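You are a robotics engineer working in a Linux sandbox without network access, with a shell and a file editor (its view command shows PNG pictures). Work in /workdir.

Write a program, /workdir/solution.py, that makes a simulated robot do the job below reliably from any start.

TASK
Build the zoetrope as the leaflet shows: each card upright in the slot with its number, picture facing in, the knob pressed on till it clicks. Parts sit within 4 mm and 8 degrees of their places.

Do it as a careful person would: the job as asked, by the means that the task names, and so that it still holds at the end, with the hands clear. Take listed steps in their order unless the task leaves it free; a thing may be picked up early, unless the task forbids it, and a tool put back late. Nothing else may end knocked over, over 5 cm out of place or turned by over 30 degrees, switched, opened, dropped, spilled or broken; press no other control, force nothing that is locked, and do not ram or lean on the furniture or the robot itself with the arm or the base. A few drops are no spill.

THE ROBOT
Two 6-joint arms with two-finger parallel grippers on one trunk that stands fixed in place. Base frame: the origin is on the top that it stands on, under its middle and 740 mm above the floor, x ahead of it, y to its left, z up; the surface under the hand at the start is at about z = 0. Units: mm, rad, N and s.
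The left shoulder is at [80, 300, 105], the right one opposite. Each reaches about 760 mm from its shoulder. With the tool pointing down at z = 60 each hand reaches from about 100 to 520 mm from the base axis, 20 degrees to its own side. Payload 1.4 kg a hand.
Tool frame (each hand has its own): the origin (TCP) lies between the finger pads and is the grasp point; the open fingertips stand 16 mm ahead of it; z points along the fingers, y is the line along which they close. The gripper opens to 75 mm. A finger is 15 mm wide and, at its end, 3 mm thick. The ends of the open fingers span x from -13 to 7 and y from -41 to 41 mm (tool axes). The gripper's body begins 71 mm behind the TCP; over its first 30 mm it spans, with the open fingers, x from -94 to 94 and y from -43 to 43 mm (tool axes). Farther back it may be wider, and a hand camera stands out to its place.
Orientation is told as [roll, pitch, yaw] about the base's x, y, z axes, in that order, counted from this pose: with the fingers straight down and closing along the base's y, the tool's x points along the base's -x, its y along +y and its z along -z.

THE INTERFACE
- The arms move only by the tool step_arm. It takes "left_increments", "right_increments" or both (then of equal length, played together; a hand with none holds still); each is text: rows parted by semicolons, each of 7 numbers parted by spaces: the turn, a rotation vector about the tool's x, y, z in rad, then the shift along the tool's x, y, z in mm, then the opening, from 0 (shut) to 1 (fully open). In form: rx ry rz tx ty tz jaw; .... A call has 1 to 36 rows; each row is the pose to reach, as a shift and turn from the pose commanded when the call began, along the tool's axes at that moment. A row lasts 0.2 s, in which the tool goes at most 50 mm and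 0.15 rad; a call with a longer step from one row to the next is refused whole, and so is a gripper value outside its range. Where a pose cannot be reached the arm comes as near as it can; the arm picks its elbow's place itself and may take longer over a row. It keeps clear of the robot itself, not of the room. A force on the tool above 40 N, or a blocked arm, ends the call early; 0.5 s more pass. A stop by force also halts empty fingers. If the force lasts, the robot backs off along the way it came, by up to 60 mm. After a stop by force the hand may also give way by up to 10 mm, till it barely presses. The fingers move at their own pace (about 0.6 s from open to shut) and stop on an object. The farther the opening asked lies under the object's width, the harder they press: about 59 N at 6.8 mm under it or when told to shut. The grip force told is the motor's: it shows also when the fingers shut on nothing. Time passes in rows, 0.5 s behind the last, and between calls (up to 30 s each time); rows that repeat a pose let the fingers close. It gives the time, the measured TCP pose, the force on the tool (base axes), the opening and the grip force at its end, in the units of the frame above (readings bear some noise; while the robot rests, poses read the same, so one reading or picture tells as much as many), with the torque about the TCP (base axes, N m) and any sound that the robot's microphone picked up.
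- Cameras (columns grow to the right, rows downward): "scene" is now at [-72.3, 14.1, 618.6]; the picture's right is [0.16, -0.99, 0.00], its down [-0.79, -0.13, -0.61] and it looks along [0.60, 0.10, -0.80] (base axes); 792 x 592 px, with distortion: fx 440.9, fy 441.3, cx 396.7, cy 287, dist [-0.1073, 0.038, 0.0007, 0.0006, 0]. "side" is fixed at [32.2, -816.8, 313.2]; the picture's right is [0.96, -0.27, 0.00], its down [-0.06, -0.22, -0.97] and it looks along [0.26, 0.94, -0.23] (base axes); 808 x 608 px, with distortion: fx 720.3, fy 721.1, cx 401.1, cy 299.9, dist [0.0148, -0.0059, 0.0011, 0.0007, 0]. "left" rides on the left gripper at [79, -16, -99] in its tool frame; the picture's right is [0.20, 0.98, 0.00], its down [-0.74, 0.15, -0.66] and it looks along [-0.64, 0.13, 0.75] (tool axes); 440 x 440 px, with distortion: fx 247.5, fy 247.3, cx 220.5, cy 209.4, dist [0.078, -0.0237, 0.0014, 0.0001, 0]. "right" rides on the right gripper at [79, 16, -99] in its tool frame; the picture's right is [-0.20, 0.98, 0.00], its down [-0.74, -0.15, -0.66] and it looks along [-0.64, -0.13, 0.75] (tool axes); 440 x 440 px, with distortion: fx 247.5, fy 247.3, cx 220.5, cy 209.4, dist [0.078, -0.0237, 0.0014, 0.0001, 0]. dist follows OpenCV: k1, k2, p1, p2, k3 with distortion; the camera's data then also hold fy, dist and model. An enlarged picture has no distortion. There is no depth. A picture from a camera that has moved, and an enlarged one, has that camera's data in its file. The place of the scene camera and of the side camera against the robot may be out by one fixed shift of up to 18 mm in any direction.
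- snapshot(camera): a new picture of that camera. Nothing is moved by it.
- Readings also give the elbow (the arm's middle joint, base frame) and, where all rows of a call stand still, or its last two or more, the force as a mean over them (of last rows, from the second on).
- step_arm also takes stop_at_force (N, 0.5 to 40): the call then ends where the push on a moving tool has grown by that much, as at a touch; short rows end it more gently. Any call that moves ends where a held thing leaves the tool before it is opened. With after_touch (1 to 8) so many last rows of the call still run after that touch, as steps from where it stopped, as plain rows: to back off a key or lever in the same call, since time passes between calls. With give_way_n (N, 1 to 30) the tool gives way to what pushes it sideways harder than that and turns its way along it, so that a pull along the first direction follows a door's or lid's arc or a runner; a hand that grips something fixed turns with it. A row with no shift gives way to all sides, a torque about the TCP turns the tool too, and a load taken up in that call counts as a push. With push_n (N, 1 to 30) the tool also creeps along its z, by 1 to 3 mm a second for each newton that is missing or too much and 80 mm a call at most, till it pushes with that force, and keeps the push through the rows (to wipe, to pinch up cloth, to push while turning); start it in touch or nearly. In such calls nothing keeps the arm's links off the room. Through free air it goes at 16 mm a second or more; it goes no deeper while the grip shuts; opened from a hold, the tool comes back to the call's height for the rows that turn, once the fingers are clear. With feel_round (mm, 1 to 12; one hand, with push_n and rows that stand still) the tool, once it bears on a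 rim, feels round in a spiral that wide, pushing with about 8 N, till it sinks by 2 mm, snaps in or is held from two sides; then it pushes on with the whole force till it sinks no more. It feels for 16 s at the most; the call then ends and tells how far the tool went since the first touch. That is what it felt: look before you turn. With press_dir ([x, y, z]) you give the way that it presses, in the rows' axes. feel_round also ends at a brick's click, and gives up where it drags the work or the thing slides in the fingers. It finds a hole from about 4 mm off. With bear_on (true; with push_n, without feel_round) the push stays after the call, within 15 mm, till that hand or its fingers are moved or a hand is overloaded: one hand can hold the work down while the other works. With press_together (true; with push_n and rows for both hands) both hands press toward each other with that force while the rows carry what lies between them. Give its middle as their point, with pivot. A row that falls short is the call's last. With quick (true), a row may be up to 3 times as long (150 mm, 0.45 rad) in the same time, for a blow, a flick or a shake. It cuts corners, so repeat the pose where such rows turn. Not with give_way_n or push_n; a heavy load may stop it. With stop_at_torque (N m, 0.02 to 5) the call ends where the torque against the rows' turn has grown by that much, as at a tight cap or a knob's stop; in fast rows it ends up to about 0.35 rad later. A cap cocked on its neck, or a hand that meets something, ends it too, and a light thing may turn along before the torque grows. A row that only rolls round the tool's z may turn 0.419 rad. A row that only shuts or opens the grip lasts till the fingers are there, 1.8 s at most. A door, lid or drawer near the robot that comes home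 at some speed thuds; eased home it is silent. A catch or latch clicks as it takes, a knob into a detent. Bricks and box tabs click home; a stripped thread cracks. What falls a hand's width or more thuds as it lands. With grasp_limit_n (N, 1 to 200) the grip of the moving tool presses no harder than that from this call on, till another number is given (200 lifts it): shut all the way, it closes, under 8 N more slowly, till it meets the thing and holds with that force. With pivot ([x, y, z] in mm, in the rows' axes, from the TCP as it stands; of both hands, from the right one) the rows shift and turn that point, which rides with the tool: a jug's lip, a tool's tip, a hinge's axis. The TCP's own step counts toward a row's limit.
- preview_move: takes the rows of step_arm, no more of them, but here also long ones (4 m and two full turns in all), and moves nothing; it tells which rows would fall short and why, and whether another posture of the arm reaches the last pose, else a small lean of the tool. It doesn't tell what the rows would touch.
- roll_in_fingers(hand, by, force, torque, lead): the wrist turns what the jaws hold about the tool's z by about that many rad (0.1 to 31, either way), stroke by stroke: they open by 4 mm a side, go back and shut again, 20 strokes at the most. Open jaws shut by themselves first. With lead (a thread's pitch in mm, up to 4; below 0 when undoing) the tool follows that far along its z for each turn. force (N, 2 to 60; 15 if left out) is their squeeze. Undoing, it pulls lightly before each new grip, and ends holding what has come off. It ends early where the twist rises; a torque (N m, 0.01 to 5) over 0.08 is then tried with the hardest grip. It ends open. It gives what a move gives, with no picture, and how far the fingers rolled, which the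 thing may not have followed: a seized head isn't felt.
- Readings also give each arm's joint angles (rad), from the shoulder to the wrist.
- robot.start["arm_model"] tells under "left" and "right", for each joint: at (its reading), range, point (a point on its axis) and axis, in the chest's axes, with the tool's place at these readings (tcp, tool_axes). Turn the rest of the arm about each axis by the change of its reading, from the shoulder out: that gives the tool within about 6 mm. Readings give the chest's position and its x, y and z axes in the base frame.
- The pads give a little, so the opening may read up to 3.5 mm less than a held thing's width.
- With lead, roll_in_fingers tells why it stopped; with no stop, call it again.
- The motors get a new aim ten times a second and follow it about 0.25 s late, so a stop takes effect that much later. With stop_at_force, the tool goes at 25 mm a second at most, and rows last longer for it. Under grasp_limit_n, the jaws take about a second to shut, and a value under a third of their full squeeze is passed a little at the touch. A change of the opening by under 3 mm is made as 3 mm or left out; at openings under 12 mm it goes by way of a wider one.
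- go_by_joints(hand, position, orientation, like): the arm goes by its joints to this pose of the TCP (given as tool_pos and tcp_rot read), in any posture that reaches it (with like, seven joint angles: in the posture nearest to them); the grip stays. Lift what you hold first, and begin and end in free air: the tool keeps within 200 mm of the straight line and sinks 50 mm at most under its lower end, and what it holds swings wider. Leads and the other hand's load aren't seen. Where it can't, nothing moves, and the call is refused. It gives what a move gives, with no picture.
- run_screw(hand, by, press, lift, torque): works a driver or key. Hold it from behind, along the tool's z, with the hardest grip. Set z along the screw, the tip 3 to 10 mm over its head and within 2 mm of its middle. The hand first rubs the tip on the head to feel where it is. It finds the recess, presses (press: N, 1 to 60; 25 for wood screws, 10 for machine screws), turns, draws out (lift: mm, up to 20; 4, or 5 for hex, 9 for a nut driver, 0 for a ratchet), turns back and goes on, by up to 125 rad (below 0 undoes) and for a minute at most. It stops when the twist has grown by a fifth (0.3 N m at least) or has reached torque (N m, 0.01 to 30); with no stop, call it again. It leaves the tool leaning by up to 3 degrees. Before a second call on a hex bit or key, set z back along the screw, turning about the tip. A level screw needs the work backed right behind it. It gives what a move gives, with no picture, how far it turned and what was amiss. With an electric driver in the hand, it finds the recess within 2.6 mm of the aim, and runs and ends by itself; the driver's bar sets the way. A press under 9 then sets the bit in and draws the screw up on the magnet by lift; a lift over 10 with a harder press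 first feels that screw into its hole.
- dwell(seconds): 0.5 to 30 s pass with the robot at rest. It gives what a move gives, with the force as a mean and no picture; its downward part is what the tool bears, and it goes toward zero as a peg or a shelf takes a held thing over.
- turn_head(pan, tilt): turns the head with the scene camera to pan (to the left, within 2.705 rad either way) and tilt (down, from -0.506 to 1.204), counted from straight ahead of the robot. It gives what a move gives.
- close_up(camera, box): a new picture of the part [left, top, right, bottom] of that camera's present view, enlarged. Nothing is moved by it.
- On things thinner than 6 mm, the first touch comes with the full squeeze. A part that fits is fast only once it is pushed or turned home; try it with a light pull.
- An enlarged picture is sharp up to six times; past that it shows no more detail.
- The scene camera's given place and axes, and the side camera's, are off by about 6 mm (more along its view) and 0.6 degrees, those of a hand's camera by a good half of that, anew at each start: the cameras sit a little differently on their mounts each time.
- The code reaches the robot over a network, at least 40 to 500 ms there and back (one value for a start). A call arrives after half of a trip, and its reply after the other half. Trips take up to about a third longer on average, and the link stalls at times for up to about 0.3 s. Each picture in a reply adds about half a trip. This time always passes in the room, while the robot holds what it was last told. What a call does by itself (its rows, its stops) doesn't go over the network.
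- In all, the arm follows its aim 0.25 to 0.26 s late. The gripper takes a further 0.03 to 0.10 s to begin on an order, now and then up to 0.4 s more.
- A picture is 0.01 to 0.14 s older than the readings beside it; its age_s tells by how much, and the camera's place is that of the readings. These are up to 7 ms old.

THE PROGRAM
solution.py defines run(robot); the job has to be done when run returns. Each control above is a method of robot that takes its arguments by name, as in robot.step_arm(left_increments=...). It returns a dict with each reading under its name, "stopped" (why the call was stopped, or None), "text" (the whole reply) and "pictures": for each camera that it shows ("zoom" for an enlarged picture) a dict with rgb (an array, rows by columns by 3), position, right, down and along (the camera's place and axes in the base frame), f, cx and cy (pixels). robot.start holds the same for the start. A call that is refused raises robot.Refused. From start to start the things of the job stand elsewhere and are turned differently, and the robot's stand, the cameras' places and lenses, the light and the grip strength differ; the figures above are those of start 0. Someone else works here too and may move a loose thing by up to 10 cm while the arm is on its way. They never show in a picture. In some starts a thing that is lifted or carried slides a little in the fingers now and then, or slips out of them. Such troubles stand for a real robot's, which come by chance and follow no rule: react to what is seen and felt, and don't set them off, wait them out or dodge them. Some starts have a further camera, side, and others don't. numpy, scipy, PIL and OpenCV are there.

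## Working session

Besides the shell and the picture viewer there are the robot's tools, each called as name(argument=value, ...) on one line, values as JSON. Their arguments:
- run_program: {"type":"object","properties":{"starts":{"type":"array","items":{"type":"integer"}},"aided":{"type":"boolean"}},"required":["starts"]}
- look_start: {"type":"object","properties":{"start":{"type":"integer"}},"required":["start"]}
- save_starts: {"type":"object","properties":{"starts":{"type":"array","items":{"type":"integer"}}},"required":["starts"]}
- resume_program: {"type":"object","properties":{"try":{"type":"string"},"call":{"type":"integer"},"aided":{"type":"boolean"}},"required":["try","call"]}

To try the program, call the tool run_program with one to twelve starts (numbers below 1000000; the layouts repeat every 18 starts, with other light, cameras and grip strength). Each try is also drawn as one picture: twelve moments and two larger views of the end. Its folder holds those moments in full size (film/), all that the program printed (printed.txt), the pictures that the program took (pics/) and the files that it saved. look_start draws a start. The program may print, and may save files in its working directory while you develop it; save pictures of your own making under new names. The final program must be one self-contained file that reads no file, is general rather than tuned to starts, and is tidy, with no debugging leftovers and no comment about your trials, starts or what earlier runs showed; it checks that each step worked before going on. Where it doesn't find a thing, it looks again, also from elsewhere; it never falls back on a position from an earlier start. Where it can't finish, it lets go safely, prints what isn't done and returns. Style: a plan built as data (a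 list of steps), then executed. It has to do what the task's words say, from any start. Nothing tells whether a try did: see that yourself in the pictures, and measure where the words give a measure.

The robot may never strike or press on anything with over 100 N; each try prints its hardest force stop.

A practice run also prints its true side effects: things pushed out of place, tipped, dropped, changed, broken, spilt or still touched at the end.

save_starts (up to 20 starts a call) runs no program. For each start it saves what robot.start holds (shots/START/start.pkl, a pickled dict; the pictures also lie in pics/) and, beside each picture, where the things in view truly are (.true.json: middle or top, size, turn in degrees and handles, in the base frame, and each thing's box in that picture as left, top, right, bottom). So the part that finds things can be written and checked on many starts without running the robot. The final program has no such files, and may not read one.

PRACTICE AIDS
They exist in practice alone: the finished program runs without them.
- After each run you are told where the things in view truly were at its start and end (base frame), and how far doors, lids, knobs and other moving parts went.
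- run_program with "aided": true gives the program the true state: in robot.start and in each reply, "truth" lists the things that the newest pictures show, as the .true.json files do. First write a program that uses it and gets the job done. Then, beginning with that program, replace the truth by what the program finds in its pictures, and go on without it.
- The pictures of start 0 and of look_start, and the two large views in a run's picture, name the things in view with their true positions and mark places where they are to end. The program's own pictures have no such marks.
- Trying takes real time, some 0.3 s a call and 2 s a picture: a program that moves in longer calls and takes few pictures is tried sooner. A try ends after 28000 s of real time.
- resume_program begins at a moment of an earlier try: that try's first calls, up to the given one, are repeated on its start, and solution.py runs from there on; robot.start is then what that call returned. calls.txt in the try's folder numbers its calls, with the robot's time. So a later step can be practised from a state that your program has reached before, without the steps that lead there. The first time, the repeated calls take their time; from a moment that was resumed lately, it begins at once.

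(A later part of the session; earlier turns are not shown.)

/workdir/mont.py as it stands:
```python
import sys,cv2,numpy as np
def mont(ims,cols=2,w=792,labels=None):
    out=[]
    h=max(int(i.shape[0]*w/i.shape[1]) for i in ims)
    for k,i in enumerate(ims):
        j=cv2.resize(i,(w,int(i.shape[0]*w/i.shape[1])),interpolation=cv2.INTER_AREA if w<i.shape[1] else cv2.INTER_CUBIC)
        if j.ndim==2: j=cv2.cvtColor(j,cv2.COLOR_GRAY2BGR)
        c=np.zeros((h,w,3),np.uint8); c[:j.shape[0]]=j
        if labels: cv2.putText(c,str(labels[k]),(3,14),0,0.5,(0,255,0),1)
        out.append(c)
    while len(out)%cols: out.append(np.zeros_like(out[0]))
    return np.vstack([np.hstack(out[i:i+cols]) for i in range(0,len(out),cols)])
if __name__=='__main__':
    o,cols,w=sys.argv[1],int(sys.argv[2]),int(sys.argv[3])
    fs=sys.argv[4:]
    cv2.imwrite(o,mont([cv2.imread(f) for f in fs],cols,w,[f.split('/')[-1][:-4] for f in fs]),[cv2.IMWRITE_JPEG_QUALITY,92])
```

View /workdir/v/m.png

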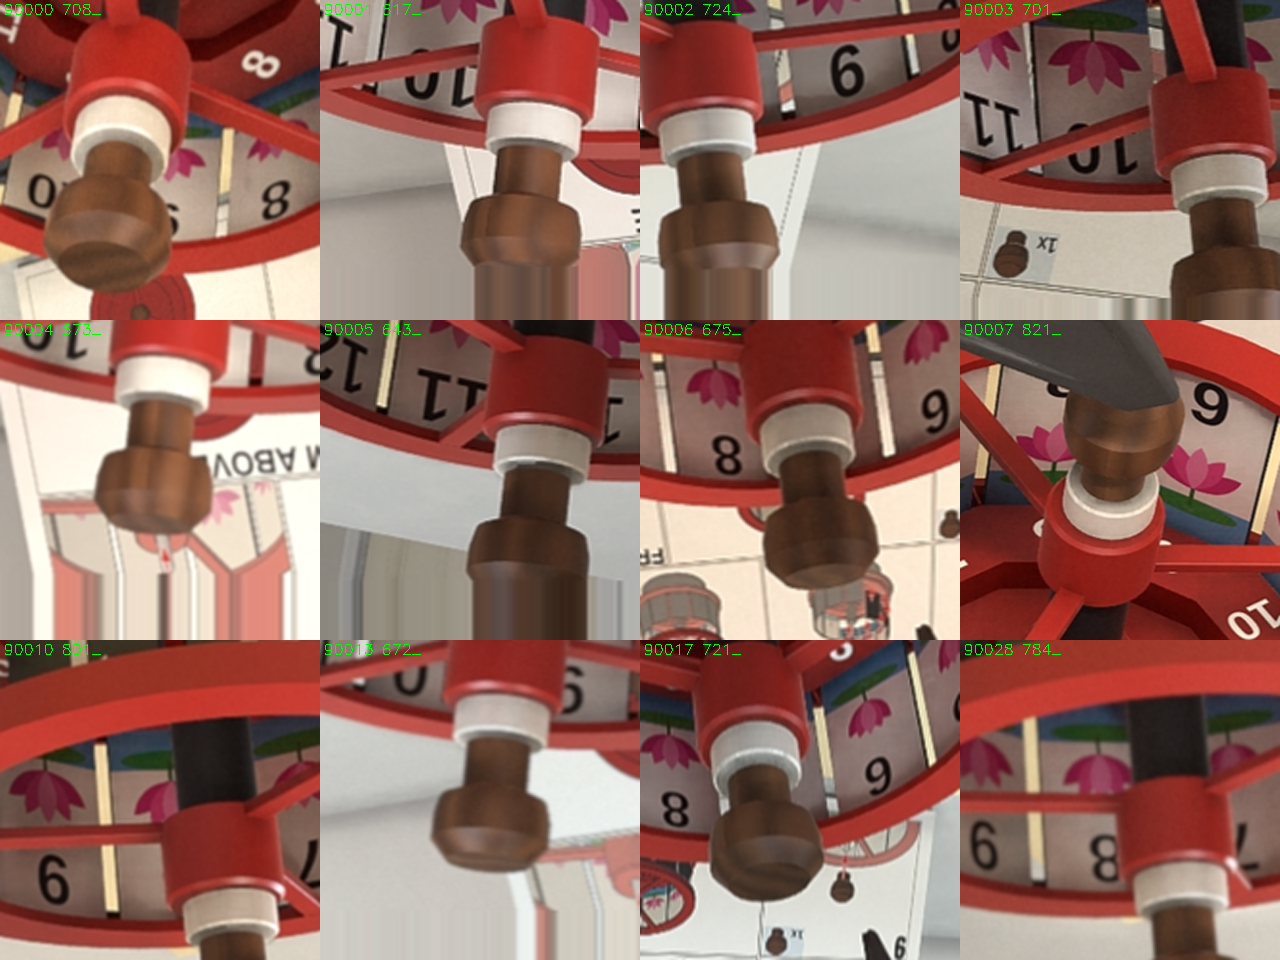

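run_program(starts=[90008,90009,90011,90012,90014,90015,90016])

```text
start 90008: the program ran to its end; ended at 1013 s after 613 calls; force stops 0; side effects: none; picture: runs/047_start90008/film.png
truly, at the start (base frame, mm): bearing collar middle [211.0, 63.0, 16.0], turned 43.0 degrees; slotted disc middle [240.0, 392.0, 27.0], turned 68.0 degrees; spacer sleeve middle [415.0, 392.0, 26.0], turned -122.0 degrees; picture card middle [260.0, -105.0, 41.0], turned -90.0 degrees; picture card middle [260.0, -177.0, 41.0], turned -90.0 degrees; picture card middle [260.0, -249.0, 41.0], turned -90.0 degrees; picture card middle [260.0, -321.0, 41.0], turned -90.0 degrees; picture card middle [355.0, -105.0, 41.0], turned -90.0 degrees; picture card middle [355.0, -177.0, 41.0], turned -90.0 degrees; picture card middle [355.0, -249.0, 41.0], turned -90.0 degrees; picture card middle [355.0, -321.0, 41.0], turned -90.0 degrees; picture card middle [450.0, -105.0, 41.0], turned -90.0 degrees; picture card middle [450.0, -177.0, 41.0], turned -90.0 degrees; picture card middle [450.0, -249.0, 41.0], turned -90.0 degrees; picture card middle [450.0, -321.0, 41.0], turned -90.0 degrees; top ring middle [435.0, 220.0, 22.0], turned -90.0 degrees
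truly, at the end (base frame, mm): bearing collar middle [360.0, 30.0, 42.0], turned 14.0 degrees; slotted disc middle [360.0, 31.0, 65.0], turned 122.0 degrees; spacer sleeve middle [360.0, 30.0, 98.0], turned 6.0 degrees; picture card middle [418.0, 66.0, 83.0], turned -58.0 degrees; picture card middle [292.0, 29.0, 83.0], turned 92.0 degrees; picture card middle [396.0, -27.0, 83.0], turned -148.0 degrees; picture card middle [324.0, 89.0, 83.0], turned 32.0 degrees; picture card middle [328.0, -29.0, 83.0], turned 152.0 degrees; picture card middle [358.0, 99.0, 83.0], turned 1.0 degrees; picture card middle [420.0, -1.0, 83.0], turned -118.0 degrees; picture card middle [302.0, -5.0, 83.0], turned 122.0 degrees; picture card middle [362.0, -37.0, 83.0], turned -179.0 degrees; picture card middle [300.0, 63.0, 83.0], turned 62.0 degrees; picture card middle [428.0, 33.0, 83.0], turned -88.0 degrees; picture card middle [392.0, 91.0, 83.0], turned -28.0 degrees; top ring middle [360.0, 30.0, 120.0], turned -118.0 degrees
put the sleeve on the spindle: the sleeve is not where it was

start 90009: the program ran to its end; ended at 856 s after 627 calls; force stops 0; side effects: none; picture: runs/047_start90009/film.png
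truly, at the start (base frame, mm): bearing collar middle [225.0, 249.0, 16.0], turned 12.0 degrees; slotted disc middle [344.0, 443.0, 26.0], turned -93.0 degrees; spacer sleeve middle [456.0, 323.0, 26.0], turned 98.0 degrees; picture card middle [260.0, -105.0, 41.0], turned -90.0 degrees; picture card middle [260.0, -177.0, 41.0], turned -90.0 degrees; picture card middle [260.0, -249.0, 41.0], turned -90.0 degrees; picture card middle [260.0, -321.0, 41.0], turned -90.0 degrees; picture card middle [355.0, -105.0, 41.0], turned -90.0 degrees; picture card middle [355.0, -177.0, 41.0], turned -90.0 degrees; picture card middle [355.0, -249.0, 41.0], turned -90.0 degrees; picture card middle [355.0, -321.0, 41.0], turned -90.0 degrees; picture card middle [450.0, -105.0, 41.0], turned -90.0 degrees; picture card middle [450.0, -177.0, 41.0], turned -90.0 degrees; picture card middle [450.0, -249.0, 41.0], turned -90.0 degrees; picture card middle [450.0, -321.0, 41.0], turned -90.0 degrees; top ring middle [435.0, 220.0, 22.0], turned -90.0 degrees
truly, at the end (base frame, mm): bearing collar middle [360.0, 30.0, 42.0], turned -18.0 degrees; slotted disc middle [360.0, 30.0, 65.0], turned 134.0 degrees; spacer sleeve middle [360.0, 30.0, 98.0], turned 26.0 degrees; picture card middle [409.0, 78.0, 83.0], turned -46.0 degrees; picture card middle [294.0, 14.0, 83.0], turned 104.0 degrees; picture card middle [407.0, -19.0, 83.0], turned -136.0 degrees; picture card middle [313.0, 80.0, 83.0], turned 44.0 degrees; picture card middle [341.0, -35.0, 83.0], turned 164.0 degrees; picture card middle [343.0, 97.0, 83.0], turned 14.0 degrees; picture card middle [425.0, 12.0, 83.0], turned -106.0 degrees; picture card middle [311.0, -16.0, 83.0], turned 134.0 degrees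; picture card middle [376.0, -35.0, 83.0], turned -166.0 degrees; picture card middle [295.0, 49.0, 83.0], turned 74.0 degrees; picture card middle [426.0, 47.0, 83.0], turned -76.0 degrees; picture card middle [378.0, 96.0, 83.0], turned -16.0 degrees; top ring middle [360.0, 30.0, 120.0], turned -107.0 degrees

start 90011: the program ran to its end; ended at 430 s after 249 calls; force stops 0; side effects: none; picture: runs/047_start90011/film.png
truly, at the start (base frame, mm): bearing collar middle [216.0, 221.0, 16.0], turned 16.0 degrees; slotted disc middle [261.0, 432.0, 27.0], turned -144.0 degrees; spacer sleeve middle [550.0, 387.0, 9.0], turned 96.0 degrees; picture card middle [260.0, -105.0, 41.0], turned -90.0 degrees; picture card middle [260.0, -177.0, 41.0], turned -90.0 degrees; picture card middle [260.0, -249.0, 41.0], turned -90.0 degrees; picture card middle [260.0, -321.0, 41.0], turned -90.0 degrees; picture card middle [355.0, -105.0, 41.0], turned -90.0 degrees; picture card middle [355.0, -177.0, 41.0], turned -90.0 degrees; picture card middle [355.0, -249.0, 41.0], turned -90.0 degrees; picture card middle [355.0, -321.0, 41.0], turned -90.0 degrees; picture card middle [450.0, -105.0, 41.0], turned -90.0 degrees; picture card middle [450.0, -177.0, 41.0], turned -90.0 degrees; picture card middle [450.0, -249.0, 41.0], turned -90.0 degrees; picture card middle [450.0, -321.0, 41.0], turned -90.0 degrees; top ring middle [435.0, 220.0, 22.0], turned -90.0 degrees
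truly, at the end (base frame, mm): bearing collar middle [360.0, 30.0, 42.0], turned 94.0 degrees; slotted disc middle [360.0, 30.0, 65.0], turned 120.0 degrees; spacer sleeve middle [595.0, 282.0, 9.0], turned 45.0 degrees; picture card middle [260.0, -105.0, 41.0], turned -90.0 degrees; picture card middle [260.0, -177.0, 41.0], turned -90.0 degrees; picture card middle [260.0, -249.0, 41.0], turned -90.0 degrees; picture card middle [260.0, -321.0, 41.0], turned -90.0 degrees; picture card middle [355.0, -105.0, 41.0], turned -90.0 degrees; picture card middle [355.0, -177.0, 41.0], turned -90.0 degrees; picture card middle [355.0, -249.0, 41.0], turned -90.0 degrees; picture card middle [355.0, -321.0, 41.0], turned -90.0 degrees; picture card middle [450.0, -105.0, 41.0], turned -90.0 degrees; picture card middle [450.0, -177.0, 41.0], turned -90.0 degrees; picture card middle [450.0, -249.0, 41.0], turned -90.0 degrees; picture card middle [450.0, -321.0, 41.0], turned -90.0 degrees; top ring middle [435.0, 220.0, 22.0], turned -90.0 degrees
put the collar on the spindle: the right arm stopped: stopped in row 7 (right hand): the held thing left the tool; the commanded pose is now the measured one
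put the sleeve on the spindle: the sleeve is not where it was
put the sleeve on the spindle: the fingers don't get round the sleeve that way
put the sleeve on the spindle: the sleeve is not where it was
put the sleeve on the spindle: the sleeve is not where it was
put the sleeve on the spindle: the sleeve lies where no hand can take it
put the sleeve on the spindle: the sleeve lies where no hand can take it
put the sleeve on the spindle: the sleeve lies where no hand can take it
put the sleeve on the spindle: the right arm stopped: stopped in row 7 (right hand): the arm was blocked (arm near the robot's body); the commanded pose is now the measured one
Not done: put the sleeve on the spindle; stand card 1 in its slot; stand card 2 in its slot; stand card 3 in its slot; stand card 4 in its slot; stand card 5 in its slot; stand card 6 in its slot; stand card 7 in its slot; stand card 8 in its slot; stand card 9 in its slot; stand card 10 in its slot; stand card 11 in its slot; stand card 12 in its slot; see that all the cards stand upright in their slots; put the ring over the cards; put the washer on the spindle; press the knob on till it clicks; check the finished zoetrope

start 90012: the program ran to its end; ended at 1085 s after 638 calls; force stops 0; side effects: none; picture: runs/047_start90012/film.png
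truly, at the start (base frame, mm): bearing collar middle [192.0, 217.0, 12.0], turned 28.0 degrees; slotted disc middle [290.0, 335.0, 27.0], turned -90.0 degrees; spacer sleeve middle [401.0, 354.0, 26.0], turned 116.0 degrees; picture card middle [260.0, -105.0, 41.0], turned -90.0 degrees; picture card middle [260.0, -177.0, 41.0], turned -90.0 degrees; picture card middle [260.0, -249.0, 41.0], turned -90.0 degrees; picture card middle [260.0, -321.0, 41.0], turned -90.0 degrees; picture card middle [355.0, -105.0, 41.0], turned -90.0 degrees; picture card middle [355.0, -177.0, 41.0], turned -90.0 degrees; picture card middle [355.0, -249.0, 41.0], turned -90.0 degrees; picture card middle [355.0, -321.0, 41.0], turned -90.0 degrees; picture card middle [450.0, -105.0, 41.0], turned -90.0 degrees; picture card middle [450.0, -177.0, 41.0], turned -90.0 degrees; picture card middle [450.0, -249.0, 41.0], turned -90.0 degrees; picture card middle [450.0, -321.0, 41.0], turned -90.0 degrees; top ring middle [435.0, 220.0, 22.0], turned -90.0 degrees
truly, at the end (base frame, mm): bearing collar middle [361.0, 31.0, 42.0], turned 102.0 degrees; slotted disc middle [361.0, 31.0, 65.0], turned 129.0 degrees; spacer sleeve middle [361.0, 30.0, 98.0], turned 6.0 degrees; picture card middle [413.0, 74.0, 83.0], turned -51.0 degrees; picture card middle [296.0, 20.0, 83.0], turned 99.0 degrees; picture card middle [404.0, -22.0, 83.0], turned -141.0 degrees; picture card middle [318.0, 84.0, 83.0], turned 39.0 degrees; picture card middle [336.0, -33.0, 83.0], turned 159.0 degrees; picture card middle [350.0, 98.0, 83.0], turned 9.0 degrees; picture card middle [424.0, 7.0, 83.0], turned -111.0 degrees; picture card middle [308.0, -12.0, 83.0], turned 129.0 degrees;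 picture card middle [372.0, -36.0, 83.0], turned -171.0 degrees; picture card middle [297.0, 55.0, 83.0], turned 69.0 degrees; picture card middle [426.0, 41.0, 83.0], turned -81.0 degrees; picture card middle [385.0, 94.0, 83.0], turned -21.0 degrees; top ring middle [360.0, 30.0, 120.0], turned -111.0 degrees
press the knob on till it clicks: the knob is not where it was

start 90014: the program ran to its end; ended at 1084 s after 725 calls; force stops 0; side effects: none; picture: runs/047_start90014/film.png
truly, at the start (base frame, mm): bearing collar middle [239.0, 237.0, 16.0], turned -25.0 degrees; slotted disc middle [278.0, 433.0, 27.0], turned 117.0 degrees; spacer sleeve middle [546.0, 359.0, 9.0], turned -86.0 degrees; picture card middle [260.0, -105.0, 41.0], turned -90.0 degrees; picture card middle [260.0, -177.0, 41.0], turned -90.0 degrees; picture card middle [260.0, -249.0, 41.0], turned -90.0 degrees; picture card middle [260.0, -321.0, 41.0], turned -90.0 degrees; picture card middle [355.0, -105.0, 41.0], turned -90.0 degrees; picture card middle [355.0, -177.0, 41.0], turned -90.0 degrees; picture card middle [355.0, -249.0, 41.0], turned -90.0 degrees; picture card middle [355.0, -321.0, 41.0], turned -90.0 degrees; picture card middle [450.0, -105.0, 41.0], turned -90.0 degrees; picture card middle [450.0, -177.0, 41.0], turned -90.0 degrees; picture card middle [450.0, -249.0, 41.0], turned -90.0 degrees; picture card middle [450.0, -321.0, 41.0], turned -90.0 degrees; top ring middle [385.0, 210.0, 22.0], turned 78.0 degrees
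truly, at the end (base frame, mm): bearing collar middle [360.0, 31.0, 42.0], turned -52.0 degrees; slotted disc middle [360.0, 30.0, 65.0], turned -167.0 degrees; spacer sleeve middle [360.0, 30.0, 98.0], turned -57.0 degrees; picture card middle [345.0, 97.0, 83.0], turned 13.0 degrees; picture card middle [341.0, -35.0, 83.0], turned 163.0 degrees; picture card middle [427.0, 46.0, 83.0], turned -77.0 degrees; picture card middle [294.0, 15.0, 83.0], turned 103.0 degrees; picture card middle [407.0, -19.0, 83.0], turned -137.0 degrees; picture card middle [295.0, 51.0, 83.0], turned 73.0 degrees; picture card middle [410.0, 77.0, 83.0], turned -46.0 degrees; picture card middle [375.0, -36.0, 83.0], turned -166.0 degrees; picture card middle [425.0, 10.0, 83.0], turned -107.0 degrees; picture card middle [310.0, -16.0, 83.0], turned 133.0 degrees; picture card middle [380.0, 95.0, 83.0], turned -16.0 degrees; picture card middle [314.0, 80.0, 83.0], turned 43.0 degrees; top ring middle [360.0, 30.0, 120.0], turned 73.0 degrees
put the sleeve on the spindle: the right arm stopped: stopped in row 16 (right hand): the held thing left the tool; the commanded pose is now the measured one
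stand card 10 in its slot: the right arm stopped: stopped in row 8 (right hand): the held thing left the tool; the commanded pose is now the measured one

start 90015: the program ran to its end; ended at 740 s after 622 calls; force stops 0; side effects: none; picture: runs/047_start90015/film.png
truly, at the start (base frame, mm): bearing collar middle [175.0, 138.0, 6.0], turned 46.0 degrees; slotted disc middle [255.0, 425.0, 27.0], turned 103.0 degrees; spacer sleeve middle [404.0, 368.0, 26.0], turned -40.0 degrees; picture card middle [260.0, -105.0, 41.0], turned -90.0 degrees; picture card middle [260.0, -177.0, 41.0], turned -90.0 degrees; picture card middle [260.0, -249.0, 41.0], turned -90.0 degrees; picture card middle [260.0, -321.0, 41.0], turned -90.0 degrees; picture card middle [355.0, -105.0, 41.0], turned -90.0 degrees; picture card middle [355.0, -177.0, 41.0], turned -90.0 degrees; picture card middle [355.0, -249.0, 41.0], turned -90.0 degrees; picture card middle [355.0, -321.0, 41.0], turned -90.0 degrees; picture card middle [450.0, -105.0, 41.0], turned -90.0 degrees; picture card middle [450.0, -177.0, 41.0], turned -90.0 degrees; picture card middle [450.0, -249.0, 41.0], turned -90.0 degrees; picture card middle [450.0, -321.0, 41.0], turned -90.0 degrees; top ring middle [435.0, 220.0, 22.0], turned -90.0 degrees
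truly, at the end (base frame, mm): bearing collar middle [360.0, 31.0, 42.0], turned 17.0 degrees; slotted disc middle [360.0, 31.0, 65.0], turned 128.0 degrees; spacer sleeve middle [360.0, 30.0, 98.0], turned 27.0 degrees; picture card middle [414.0, 73.0, 83.0], turned -52.0 degrees; picture card middle [293.0, 21.0, 83.0], turned 98.0 degrees; picture card middle [402.0, -23.0, 83.0], turned -142.0 degrees; picture card middle [318.0, 84.0, 83.0], turned 38.0 degrees; picture card middle [335.0, -32.0, 83.0], turned 158.0 degrees; picture card middle [351.0, 98.0, 83.0], turned 8.0 degrees; picture card middle [423.0, 6.0, 83.0], turned -112.0 degrees; picture card middle [306.0, -11.0, 83.0], turned 128.0 degrees; picture card middle [370.0, -37.0, 83.0], turned -172.0 degrees; picture card middle [297.0, 56.0, 83.0], turned 68.0 degrees; picture card middle [425.0, 40.0, 83.0], turned -82.0 degrees; picture card middle [386.0, 94.0, 83.0], turned -22.0 degrees; top ring middle [361.0, 30.0, 120.0], turned -112.0 degrees

start 90016: the program ran to its end; ended at 714 s after 643 calls; force stops 0; side effects: none; picture: runs/047_start90016/film.png
truly, at the start (base frame, mm): bearing collar middle [120.0, 112.0, 6.0], turned -113.0 degrees; slotted disc middle [298.0, 408.0, 27.0], turned -172.0 degrees; spacer sleeve middle [489.0, 369.0, 26.0], turned -54.0 degrees; picture card middle [260.0, -105.0, 41.0], turned -90.0 degrees; picture card middle [260.0, -177.0, 41.0], turned -90.0 degrees; picture card middle [260.0, -249.0, 41.0], turned -90.0 degrees; picture card middle [260.0, -321.0, 41.0], turned -90.0 degrees; picture card middle [355.0, -105.0, 41.0], turned -90.0 degrees; picture card middle [355.0, -177.0, 41.0], turned -90.0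 degrees; picture card middle [355.0, -249.0, 41.0], turned -90.0 degrees; picture card middle [355.0, -321.0, 41.0], turned -90.0 degrees; picture card middle [450.0, -105.0, 41.0], turned -90.0 degrees; picture card middle [450.0, -177.0, 41.0], turned -90.0 degrees; picture card middle [450.0, -249.0, 41.0], turned -90.0 degrees; picture card middle [450.0, -321.0, 41.0], turned -90.0 degrees; top ring middle [435.0, 220.0, 22.0], turned -90.0 degrees
truly, at the end (base frame, mm): bearing collar middle [360.0, 30.0, 42.0], turned -155.0 degrees; slotted disc middle [360.0, 30.0, 65.0], turned 127.0 degrees; spacer sleeve middle [360.0, 30.0, 98.0], turned -84.0 degrees; picture card middle [414.0, 71.0, 83.0], turned -53.0 degrees; picture card middle [292.0, 22.0, 83.0], turned 96.0 degrees; picture card middle [400.0, -25.0, 83.0], turned -143.0 degrees; picture card middle [319.0, 85.0, 83.0], turned 37.0 degrees; picture card middle [333.0, -33.0, 83.0], turned 157.0 degrees; picture card middle [352.0, 97.0, 83.0], turned 7.0 degrees; picture card middle [422.0, 3.0, 83.0], turned -113.0 degrees; picture card middle [305.0, -11.0, 83.0], turned 127.0 degrees; picture card middle [367.0, -38.0, 83.0], turned -173.0 degrees; picture card middle [297.0, 57.0, 83.0], turned 66.0 degrees; picture card middle [428.0, 38.0, 83.0], turned -83.0 degrees; picture card middle [387.0, 92.0, 83.0], turned -23.0 degrees; top ring middle [361.0, 30.0, 120.0], turned -114.0 degrees
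```

View /workdir/runs/047_start90011/film.png

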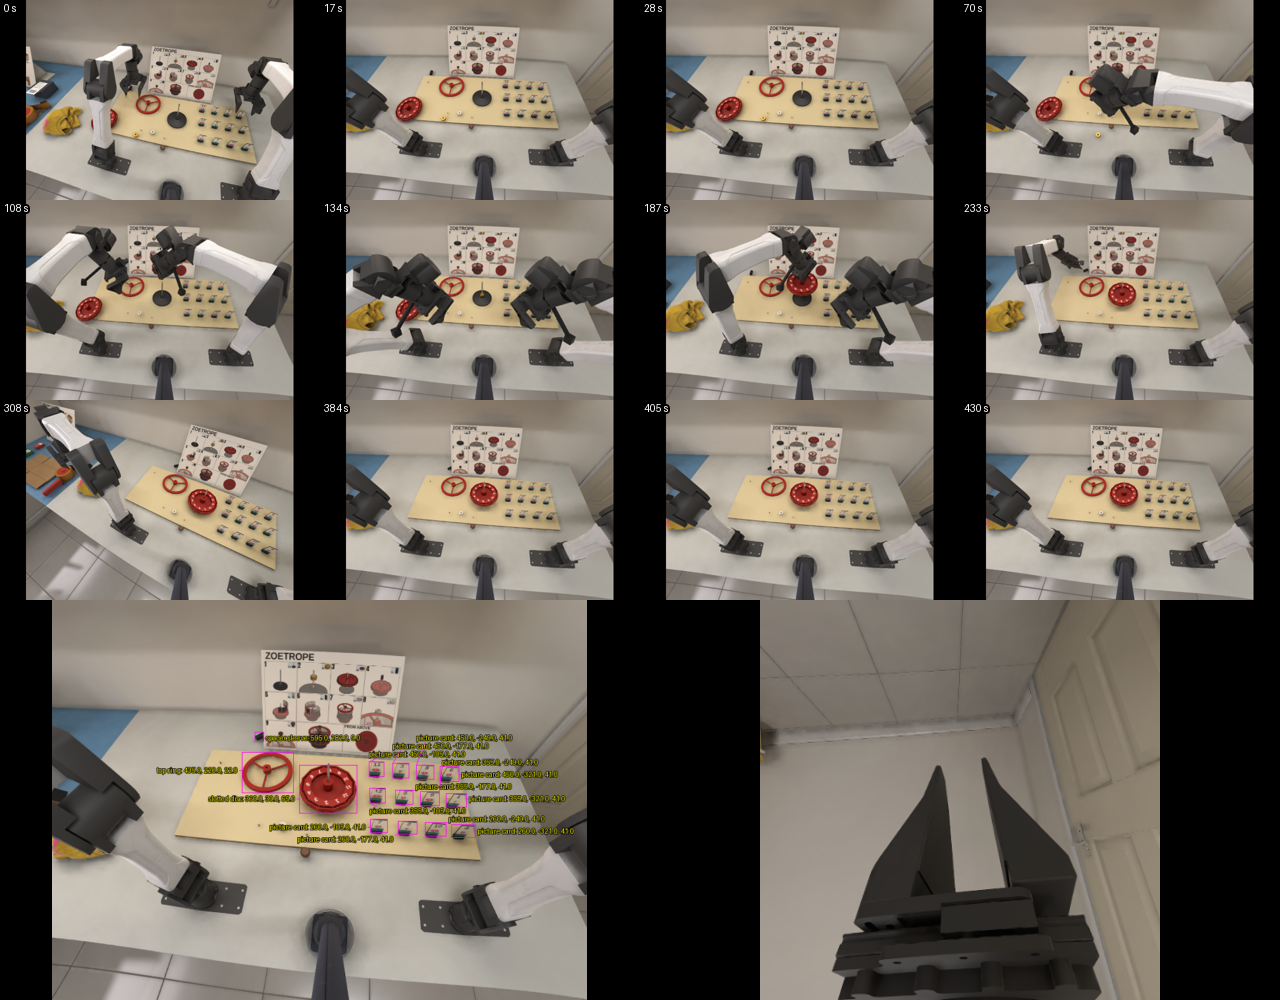

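```bash
cd /workdir && sed -n 115,249p runs/047_start90011/calls.txt | cut -c1-70 | awk '{printf "%s | ", $0} NR%2==0{print ""}'; cat pic.sh
```

```text
115 162.6 s close_up | 116 164.7 s step_arm | 
117 164.9 s close_up | 118 166.9 s step_arm | 
119 167.2 s close_up | 120 167.7 s close_up | 
121 169.5 s step_arm | 122 169.8 s close_up | 
123 172.4 s step_arm | 124 172.7 s close_up | 
125 173.2 s close_up | 126 173.7 s close_up | 
127 175.7 s step_arm | 128 176.0 s close_up | 
129 176.4 s close_up | 130 176.9 s close_up | 
131 179.0 s step_arm | 132 179.3 s close_up | 
133 179.8 s close_up | 134 181.6 s step_arm | 
135 181.9 s close_up | 136 183.7 s step_arm | 
137 184.0 s close_up | 138 186.8 s step_arm | 
139 187.1 s close_up | 140 187.6 s close_up | 
141 190.0 s step_arm | 142 190.3 s close_up | 
143 190.8 s close_up | 144 193.0 s step_arm | 
145 194.3 s step_arm | 146 196.5 s step_arm | 
147 196.8 s close_up | 148 207.2 s step_arm | 
149 212.7 s step_arm | 150 212.9 s close_up | 
151 213.4 s snapshot | 152 214.0 s close_up | 
153 214.9 s close_up | 154 220.2 s step_arm | 
155 220.5 s snapshot | 156 221.0 s close_up | 
157 233.0 s step_arm | 158 233.3 s close_up | 
159 235.7 s step_arm | 160 236.0 s close_up | 
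161 238.2 s step_arm | 162 238.4 s close_up | 
163 240.2 s step_arm | 164 240.5 s close_up | 
165 242.5 s step_arm | 166 242.8 s close_up | 
167 244.4 s step_arm | 168 246.6 s step_arm | 
169 258.9 s step_arm | 170 259.2 s close_up | 
171 260.8 s step_arm | 172 263.1 s step_arm | 
173 268.7 s step_arm | 174 269.0 s close_up | 
175 269.6 s close_up | 176 270.1 s close_up | 
177 270.6 s close_up | 178 271.0 s close_up | 
179 271.5 s close_up | 180 272.0 s close_up | 
181 272.4 s close_up | 182 272.9 s close_up | 
183 273.4 s close_up | 184 273.8 s close_up | 
185 274.3 s close_up | 186 274.8 s close_up | 
187 275.3 s close_up | 188 275.8 s close_up | 
189 276.2 s close_up | 190 282.3 s step_arm | 
191 282.6 s snapshot | 192 288.9 s step_arm | 
193 294.9 s step_arm | 194 295.2 s snapshot | 
195 295.8 s snapshot | 196 296.5 s close_up | 
197 297.2 s close_up | 198 298.1 s close_up | 
199 298.9 s close_up | 200 299.8 s close_up | 
201 306.4 s step_arm | 202 308.0 s turn_head | 
203 308.3 s snapshot | 204 308.7 s snapshot | 
205 309.5 s close_up | 206 310.2 s close_up | 
207 311.0 s close_up | 208 311.9 s close_up | 
209 312.8 s close_up | 210 318.3 s step_arm | 
211 318.6 s snapshot | 212 319.2 s close_up | 
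213 323.2 s step_arm | 214 323.4 s snapshot | 
215 324.0 s close_up | 216 325.0 s close_up | 
217 326.8 s turn_head | 218 327.0 s snapshot | 
219 338.1 s step_arm | 220 338.4 s close_up | 
221 340.1 s step_arm | 222 342.3 s step_arm | 
223 342.6 s snapshot | 224 343.2 s close_up | 
225 343.6 s snapshot | 226 344.2 s close_up | 
227 344.6 s close_up | 228 345.5 s close_up | 
229 346.5 s close_up | 230 347.3 s close_up | 
231 360.6 s step_arm | 232 360.9 s snapshot | 
233 361.6 s close_up | 234 368.7 s step_arm | 
235 368.9 s snapshot | 236 369.5 s close_up | 
237 383.6 s step_arm | 238 383.9 s snapshot | 
239 384.5 s close_up | 240 391.0 s step_arm | 
241 404.1 s step_arm | 242 405.1 s go_by_joints | 
243 405.4 s snapshot | 244 406.0 s close_up | 
245 412.4 s step_arm | 246 421.8 s step_arm | 
247 423.2 s step_arm | 248 424.2 s go_by_joints | 
249 430.0 s step_arm | #!/bin/bash
cd /workdir; R=$1; C=$2; W=$3; shift 3; python3 mont.py v/m.png $C $W $(for n in "$@"; do f=$(printf "runs/$R/dbg/%03d.jpg" $n); [ -f $f ] && echo $f; done)
```

```bash
cd /workdir && ls runs/047_start90011/pics | grep png | tail -75 | tr '\n' ' '; grep -c . runs/047_start90011/calls.txt; cat runs/047_start90011/pics/$(ls runs/047_start90011/pics | grep json | tail -1) | head -c 600
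```

```text
155_zoom.png 156_zoom.png 158_zoom.png 160_zoom.png 163_zoom.png 164_zoom.png 166_zoom.png 167_zoom.png 171_zoom.png 176_zoom.png 177_left.png 178_zoom.png 179_zoom.png 182_left.png 183_zoom.png 186_zoom.png 188_zoom.png 190_zoom.png 192_zoom.png 194_zoom.png 199_zoom.png 204_zoom.png 205_zoom.png 206_zoom.png 207_zoom.png 208_zoom.png 209_zoom.png 210_zoom.png 211_zoom.png 212_zoom.png 213_zoom.png 214_zoom.png 215_zoom.png 216_zoom.png 218_zoom.png 219_zoom.png 220_zoom.png 222_left.png 226_right.png 227_scene.png 228_zoom.png 229_zoom.png 230_zoom.png 231_zoom.png 232_zoom.png 235_scene.png 236_scene.png 237_zoom.png 238_zoom.png 239_zoom.png 240_zoom.png 241_zoom.png 243_left.png 244_zoom.png 246_left.png 247_zoom.png 248_zoom.png 251_scene.png 253_zoom.png 256_left.png 257_zoom.png 258_scene.png 259_zoom.png 260_zoom.png 261_zoom.png 262_zoom.png 263_zoom.png 265_scene.png 266_zoom.png 268_right.png 269_zoom.png 272_scene.png 273_zoom.png 278_scene.png 279_zoom.png 249
{"position": [-73.7, 7.7, 616.0], "right": [0.089, -0.996, 0.0], "down": [-0.8096, -0.0723, -0.5825], "along": [0.5802, 0.0518, -0.8129], "f": 2073.7, "cx": -1237.6, "cy": -797.0, "age_s": 0.038}
```

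```bash
cd /workdir && sed -n 1,131p src/h_plan.py; sed -n 177,299p src/h_plan.py; grep -n "LEAFLET\|leaflet" src/*.py; sed -n '/^class Step/,$p' src/i_job.py
```

```text
# ---------------------------------------------------------------- choosing grasps

LEANS = np.radians([-30, -20, -10, 0, 10, 15, 20, 25, 30, 35, 40, 45, 55, 60, 65, 75, 90, 105, 120])
ROUND = [spun(k * math.pi / 12) for k in range(24)]
BACK = frame(None, -40 * EZ)
NUDGE = 9.0                     # from behind a leaning card to the back of an upright one


@dataclass
class Grasp:
    name: str
    side: str
    tool: np.ndarray            # the hand's frame in the part's
    goal: np.ndarray = None     # where the part is taken to
    cost: float = 0.0
    turned_over: bool = False
    presses: bool = False       # the fingers are shut and only bear on the part

    @property
    def width(self):
        if self.name in CARDS:
            return round(np.abs(self.tool[:2, 1]) @ (CARD_THICK, CARD_WIDTH), 1)
        return STEM if self.name == "knob" and self.tool[2, 2] > 0.7 else PARTS[self.name].width

    @property
    def by_edges(self):
        return self.name in CARDS and self.width > 20

    @property
    def opening(self):
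        return 0.0 if self.presses else self.width + (9 if self.by_edges else 15)


def cheapest(grasps):
    return min((grasp for grasp in grasps if grasp.cost < math.inf), key=lambda grasp: grasp.cost, default=None)


def grip_frame(height, lean):
    R = tool_axes(0, lean)
    return frame(R, EZ * height - R @ PAD)


def plain_grasps(name, side):
    """The grasps by which a part can be built in, each with its turn about the part's axis and its lean."""
    for lean, turn in product(LEANS, ROUND[6::12] if name in CARDS else ROUND):
        grazing = name in CARDS and lean < 0.1          # an upright finger's flank comes close to the next card
        yield Grasp(name, side, turn @ grip_frame(PARTS[name].grip, lean), cost=2 * lean ** 2 + 2.5 * grazing), turn, lean


def stem_grasps(side):
    """Grasps of the knob that leave its head free for the other hand."""
    return [Grasp("knob", side, turn @ grip_frame(3, math.pi + lean), cost=2 * lean ** 2) for turn, lean in product(ROUND, LEANS[:10])]


def card_grasps(name, side, pose):
    """Grasps of a fallen card. Those of its lower end cost less, since they leave its top free for the other hand."""
    for turn, angle, (height, way) in product(ROUND[6::12], np.radians(range(-90, 91, 15)), ((13, math.pi), (49, 0))):
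        yield Grasp(name, side, turn @ grip_frame(height, way + angle), cost=height / 8)
    s = math.copysign(1, pose[2, 0])
    slope = math.atan2(s * pose[2, 1], s * pose[2, 0])
    rolls = {round(share * slope, 1) for share in (0, 0.5, 1) if abs(share * slope) < 0.7}
    for turn, lean, roll, height in product(ROUND[::12], np.radians(range(-72, 73, 12)), rolls, range(7, 56, 8)):
        tool = spun(roll) @ frame(rot(EY * s * math.pi / 2), EZ * height) @ turn @ grip_frame(0, lean)
        reach = CARD_THICK / 2 + CARD_WIDTH / 2 * abs(math.sin(roll)) + apply(grip_frame(0, lean), FINGERTIP)[:, 2].min()
        cost = 3 + 8 * lean ** 2 + 5 * roll ** 2 + abs(height - 15) / 10 + 3 * (height > 25)
        yield Grasp(name, side, frame(None, -s * reach * spun(roll)[:3, 0]) @ tool, cost=cost)


def upper_points(name, pose):
    """Some points on the upper face of a part."""
    if name in CARDS:
        return block([math.copysign(CARD_THICK / 2, pose[2, 0])], (-10, 0, 10), (8, 20, 31, 42, 54))
    cloud = PARTS[name].shape.cloud
    top = cloud[cloud @ pose[2, :3] > (cloud @ pose[2, :3]).max() - 0.7]
    return (0.85 * top + 0.15 * top.mean(0))[::1 + len(top) // 16]


def nudges_of(name, side):
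    """Ways to hold the fingertips behind the top of a card in the disc, ready to push it inward."""
    fingertips = np.linspace(block((-6.7, 5.4), (-2.8, 2.8), [17.2]), block((-30.4, 5.4), (-7.7, 7.7), [-10]), 28).reshape(-1, 3)
    for turn, lean, roll in product(ROUND, LEANS[3:11], np.radians(range(-90, 91, 30))):
        R = turn[:3, :3] @ tool_axes(0, lean) @ rot(EZ * roll)
        X = fingertips @ R.T
        level = X[:, 2].min() + 7
        x, y, _ = min(X[X[:, 2] < level], key=lambda point: point[0])
        overhang = x - X[X[:, 2] < level + 6, 0].min()
        tool = SLOTS[name] @ frame(R, (CARD_THICK / 2 + NUDGE - x, -y, CARD_HEIGHT - level))
        yield Grasp("disc", side, tool, cost=2 * lean ** 2 + overhang, presses=True)


def presses_on(name, side, pose, points):
    """Ways to bear with the fingertips on some points of a part."""
    shape = PARTS[name].shape
    for turn, (lean, aside) in product(ROUND[::2], ((0, 0), (0.3, 0), (0.6, 0), (-0.3, 0), (-0.6, 0), (0, 0.5), (0, -0.5))):
        R = turn[:3, :3] @ rot(EX * aside) @ tool_axes(0, lean)
        tip = min(FINGERTIP @ R.T, key=lambda corner: corner[2]) if lean else R @ FINGERTIP.mean(0)
        for point in points:
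            cost = 5 * (lean ** 2 + aside ** 2) + abs(point[1]) / 6 + abs(point[2] - shape.middle[2]) / 15
            yield Grasp(name, side, inv(pose) @ frame(R, apply(pose, point) - tip), cost=cost, presses=True)


def turned_away(grasp, goal):
    """How far (0..1) a card at a goal hides its picture from the other hand, whose camera guides it."""
    shown = goal[:3, 0] @ unit(goal[:3, 3] - FOOT[other(grasp.side)])
    return np.clip(1 - 3 * shown, 0, 1) if grasp.name in CARDS else 0.0


def free_length(name, tool):
    """How far over a held part's foot the spindle may reach without meeting the hand."""
    heights = np.arange(0, 150, 2.0)
    X = apply(inv(tool), np.outer(heights, EZ))
    return heights[np.min([solid.distance(X) for solid in hand_shape(PARTS[name].width).solids], 0) < 6].min(initial=150)


class Planner(Finder):
    """Chooses hands, grasps and places to put things."""

    def __init__(self, robot):
        super().__init__(robot)
        self.failed_grasps = []

    def slot(self, name):
        return self.at("disc") @ SLOTS[name]

    def spindle_over(self, point):
        """How far the spindle reaches over a point; nothing unless the point is on its axis."""
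        x, y, z = apply(inv(self.at("stand")), point)
        return max(SPINDLE_TIP - z, 0.0) if math.hypot(x, y) < 12 else 0.0


    def choose(self, name, goals, start=None, rate=None):
        """The best grasp by which a part gets to one of the goals, or None. A held part has only its present grasp."""
        rate, grasps, ends = rate or self.rater([name]), [], {}
        if self.holder(name):
            grasp = Grasp(name, self.holder(name), inv(self.belief.place[name]))
            grasp.cost, grasp.goal = self.best_goal(grasp, goals, rate)
            return cheapest([grasp])
        start = self.at(name) if start is None else start
        for side, over in product(self.empty_hands(), {False, PARTS[name].reversible}):
            for grasp, turn, lean in plain_grasps(name, side):
                cost = self.cost_to_take(grasp, start @ other_way_up(name) if over else start, rate)
                if cost < math.inf:
                    key = (side, lean) if len(goals) == len(ROUND) else len(ends)
                    if key not in ends:
                        onward, goal = self.best_goal(grasp, goals, rate)
                        ends[key] = (onward, goal @ turn)
                    grasps.append(replace(grasp, cost=cost + ends[key][0], goal=ends[key][1] @ inv(turn), turned_over=over))
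        return cheapest(grasps)

    def choose_any(self, name):
        """The best grasp of a fallen card or an upturned knob, to be handed on."""
        rate, pose, grasps = self.rater([name]), self.at(name), []
        for side in self.empty_hands():
            grasps += card_grasps(name, side, pose) if name in CARDS else stem_grasps(side) * (name == "knob")
        return cheapest(replace(grasp, cost=self.cost_to_take(grasp, pose, rate), goal=raised(pose, 60)) for grasp in grasps)

    def choose_touch(self, name, touches):
        """The best of some ways to put the fingertips to a part."""
        rate = self.rater([name])
        grasp = cheapest(replace(grasp, cost=self.cost_to_take(grasp, self.at(grasp.name), rate)) for grasp in touches)
        if not grasp:
            raise Trouble(f"no fingertip reaches the {name}")
        return grasp

    def choose_drag(self, name):
        """How to draw a part more into the open with the fingertips, or None."""
        pose, rate = self.at(name), self.rater([name])
        corners = apply(pose, np.vstack([solid.corners for solid in PARTS[name].shape.solids]))
        cloud = np.vstack([self.obstacles([name, "board"]), *(rod(a, b, r - 10, 9) for a, b, r in TRUNK)])
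        shadow, ground = Solid([(x, y, z) for x, y, _ in corners for z in (-999, 999)]), corners[:, 2].min()
        cloud = cloud[(shadow.distance(cloud) < 130) & (cloud[:, 2] > ground + 3)]
        low = cloud[cloud[:, 2] < ground + 14]

        def room(shift):
            way = [shadow.distance(low - share * shift).min(initial=2) for share in np.linspace(0, 1, 12)]
            return (shadow.distance(cloud - shift) - 0.3 * (cloud[:, 2] - ground)).min(initial=25) + 3 * (min(way) - way[0])

        presses = (grasp for side in self.empty_hands() for grasp in presses_on(name, side, pose, upper_points(name, pose)))
        presses = sorted((replace(grasp, cost=self.cost_to_take(grasp, pose, rate)) for grasp in presses), key=lambda grasp: grasp.cost)
        shifts = np.vstack([circle(far, 0, 24) for far in (25, 45, 65)])
        for shift in sorted(shifts, key=lambda shift: norm(shift) / 20 - room(shift))[:16]:
            way = [frame(None, share * shift) @ pose for share in (0.25, 0.5, 0.75, 1)]
            grasp = cheapest(replace(g, cost=g.cost + max(rate(g, T, 0) for T in way), goal=way[-1]) for g in presses[:40])
            if grasp and grasp.cost < 30:
                return grasp
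        return None

    def turnings(self, name):
        """For each way that the disc may be turned: a card's slot (as a list of goals), the card's pose, and the rater of grasps."""
        now, cases = self.belief.place["disc"], []
        for turn in ROUND:
            self.belief.place["disc"] = now @ turn
            cases.append(([self.slot(name)], self.at(name), self.rater([name])))
        self.belief.place["disc"] = now
        return cases

    def meeting(self, name, cases):
        """How the other hand takes a held part to bring it to a goal in one of the cases; the grasp's goal is where the hands meet."""
        giver, rate = self.holder(name), self.rater([name])
        given, taker = Grasp(name, giver, inv(self.belief.place[name])), other(giver)
        fingers, takes, options = points_of((given.tool, shape) for shape in (hand_shape(given.opening), self.arms[giver].camera)), [], []
        for take, _, _ in plain_grasps(name, taker):
            apart = gap([(take.tool, hand_shape(take.opening)), (take.tool, self.arms[taker].camera)], fingers)
            if apart > 8:
                takes.append(replace(take, cost=min(self.best_goal(take, goals, onward)[0] for goals, _, onward in cases) + 30 / apart))
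        takes = sorted(takes, key=lambda take: take.cost)[:12]
        for point in block((230, 320), (-160, 0, 160), (170, 260)):
            risk = point[2] / 100 + 3 * (math.dist(point[:2], self.at("stand")[:2, 3]) < 150)
            for swing, lean, roll in product((-0.5, 0, 0.5), (0, 0.5, 1, 1.5), (-1.6, -0.8, 0, 0.8, 1.6)):
                pose = frame(tool_axes(bearing(point - FOOT[giver]) + swing, lean) @ rot(EZ * roll), point) @ inv(given.tool)
                options += [replace(take, cost=take.cost + risk + rate(given, pose, 0) + rate(take, pose, 0), goal=pose)
                            for take in takes if joint_margin(self.belief.joints_for(taker, pose @ take.tool @ BACK)) > 0.15]
        options = [take for take in options if take.cost < math.inf]
        for take in sorted(options, key=lambda take: take.cost + self.misgiving(taker, take.goal @ take.tool)):
            first, second = (self.arm_bodies(g.side, self.belief.joints_for(g.side, take.goal @ g.tool)) for g in (given, take))
            if min(gap(first[2:], points_of(second)), gap(second[2:], points_of(first))) > 35:
                return take
        return None

    def free_spots(self, name):
        """Some level places with room about them, in easy reach of one hand and if it can be of both."""
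        radius, X = PARTS[name].shape.radius, apply(self.at("board"), block(range(-240, 160, 20), range(-400, 401, 20), [0]))
        uneven = self.floor(X, radius + 15) != self.floor(X, -radius - 15)
        room = cKDTree(self.obstacles([name, "board"])[:, :2]).query(X[:, :2])[0] - radius
        reach = {side: np.linalg.norm((X - foot)[:, :2], axis=1) for side, foot in FOOT.items()}
        near, far = reach.get(self.holder(name), np.minimum(*reach.values())), np.maximum(*reach.values())
        cost = 0.6 * np.abs(near - 290) + 0.4 * (far - 420).clip(0) + (230 - X[:, 0]).clip(0) + 300 * uneven - np.minimum(room, 90)
        spots = []
        for k in np.argsort(cost):
            if len(spots) < 4 and room[k] > 20 and all(math.dist(X[k], spot) > 90 for spot in spots):
                spots.append(X[k])
        return spots

    def lying_at(self, name, spot, R=np.eye(3)):
        """The poses of a part that lies at a spot in an attitude, turned any way."""
        return [self.lay(name, turn[:3, :3] @ R, spot, spot + 1000 * EZ) for turn in ROUND]

    def detour(self, name, goals):
        """A grasp that takes a part to a free spot, upright if it can be, from where it can be taken to a goal."""
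        spots = self.free_spots(name)
        for spot in spots:
            grasp = self.choose(name, self.lying_at(name, spot))
            if grasp and self.choose(name, goals, grasp.goal):
                return grasp
        for spot in spots:
            grasps = filter(None, (self.choose(name, [T]) for T in self.lying_at(name, spot, self.at(name)[:3, :3])[::2]))
            options = [(grasp.cost + onward.cost, grasp) for grasp in grasps for onward in [self.choose(name, goals, grasp.goal)] if onward]
            if options:
                return min(options, key=lambda option: option[0])[1]
        return None

    def watch_from(self, side, point, busy):
src/a_kin.py:1:"""Builds the zoetrope as its leaflet shows: collar, disc, sleeve, the twelve cards, ring, washer and knob.
src/d_kit.py:206:LEAFLET = plain_shape([(175 + 0.56 * z + x, y, z - 10) for x in (0, 4) for y in range(-230, 231, 20) for z in range(0, 281, 20)])
src/g_find.py:307:        self.find_leaflet()
src/g_find.py:311:    def find_leaflet(self):
src/g_find.py:312:        """Finds the leaflet behind the board by its print, so that the arms keep clear of it."""
src/g_find.py:318:        self.belief.put("leaflet", "board", frame(None, EY * middle), shape=LEAFLET)
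class Step:
    aim: str
    action: callable
    arguments: tuple = ()
    attempts: int = 8
    made_up_later: bool = False


PLAN = [
    Step("clear the view and check the hands' cameras", Builder.wake),
    Step("find the stand and the board", Builder.find_board),
    Step("find and read the cards", Builder.find_cards),
    Step("find the other parts", Builder.find_parts),
    Step("look at the stand with each hand", Builder.calibrate),
    *(Step(f"put the {name} on the spindle", Builder.thread, (name,)) for name in ("collar", "disc", "sleeve")),
    *(Step(f"stand {name} in its slot", Builder.stand_cards, (name,), attempts=5, made_up_later=True) for name in CARDS),
    Step("see that all the cards stand upright in their slots", Builder.check_cards),
    Step("put the ring over the cards", Builder.cap_cards, ("ring",)),
    Step("put the washer on the spindle", Builder.thread, ("washer",)),
    Step("press the knob on till it clicks", Builder.press_on, ("knob",)),
    Step("check the finished zoetrope", Builder.check_whole, attempts=2),
]
LET_GO = Step("put down what the hands hold", Builder.free_hands, attempts=4)
WITHDRAW = Step("take the hands clear", Builder.withdraw, attempts=4)


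def carry_out(builder, step):
    for attempt in range(step.attempts):
        try:
            if builder.astray or attempt == 3:
                builder.reorient()
            step.action(builder, *step.arguments)
            return True
        except Exception as trouble:        # whatever went wrong, the hands have to get to a safe state
            print(f"{step.aim}: {trouble}")
            builder.recover()
    return False


def run(robot):
    builder = Builder(robot)
    for k, step in enumerate(PLAN):
        if not carry_out(builder, step):
            carry_out(builder, LET_GO)
            if not step.made_up_later:
                print("Not done: " + "; ".join(step.aim for step in PLAN[k:]))
                break
    carry_out(builder, WITHDRAW)
```

```bash
cd /workdir && P=runs/047_start90011/pics; python3 mont.py v/m.png 5 300 $(for n in 176 177 178 179 182 183 186 188 190 192 194 199 222 243 246 247 253 256 257 266; do ls $P/${n}_*.png; done)
```

```text
(no output)
```

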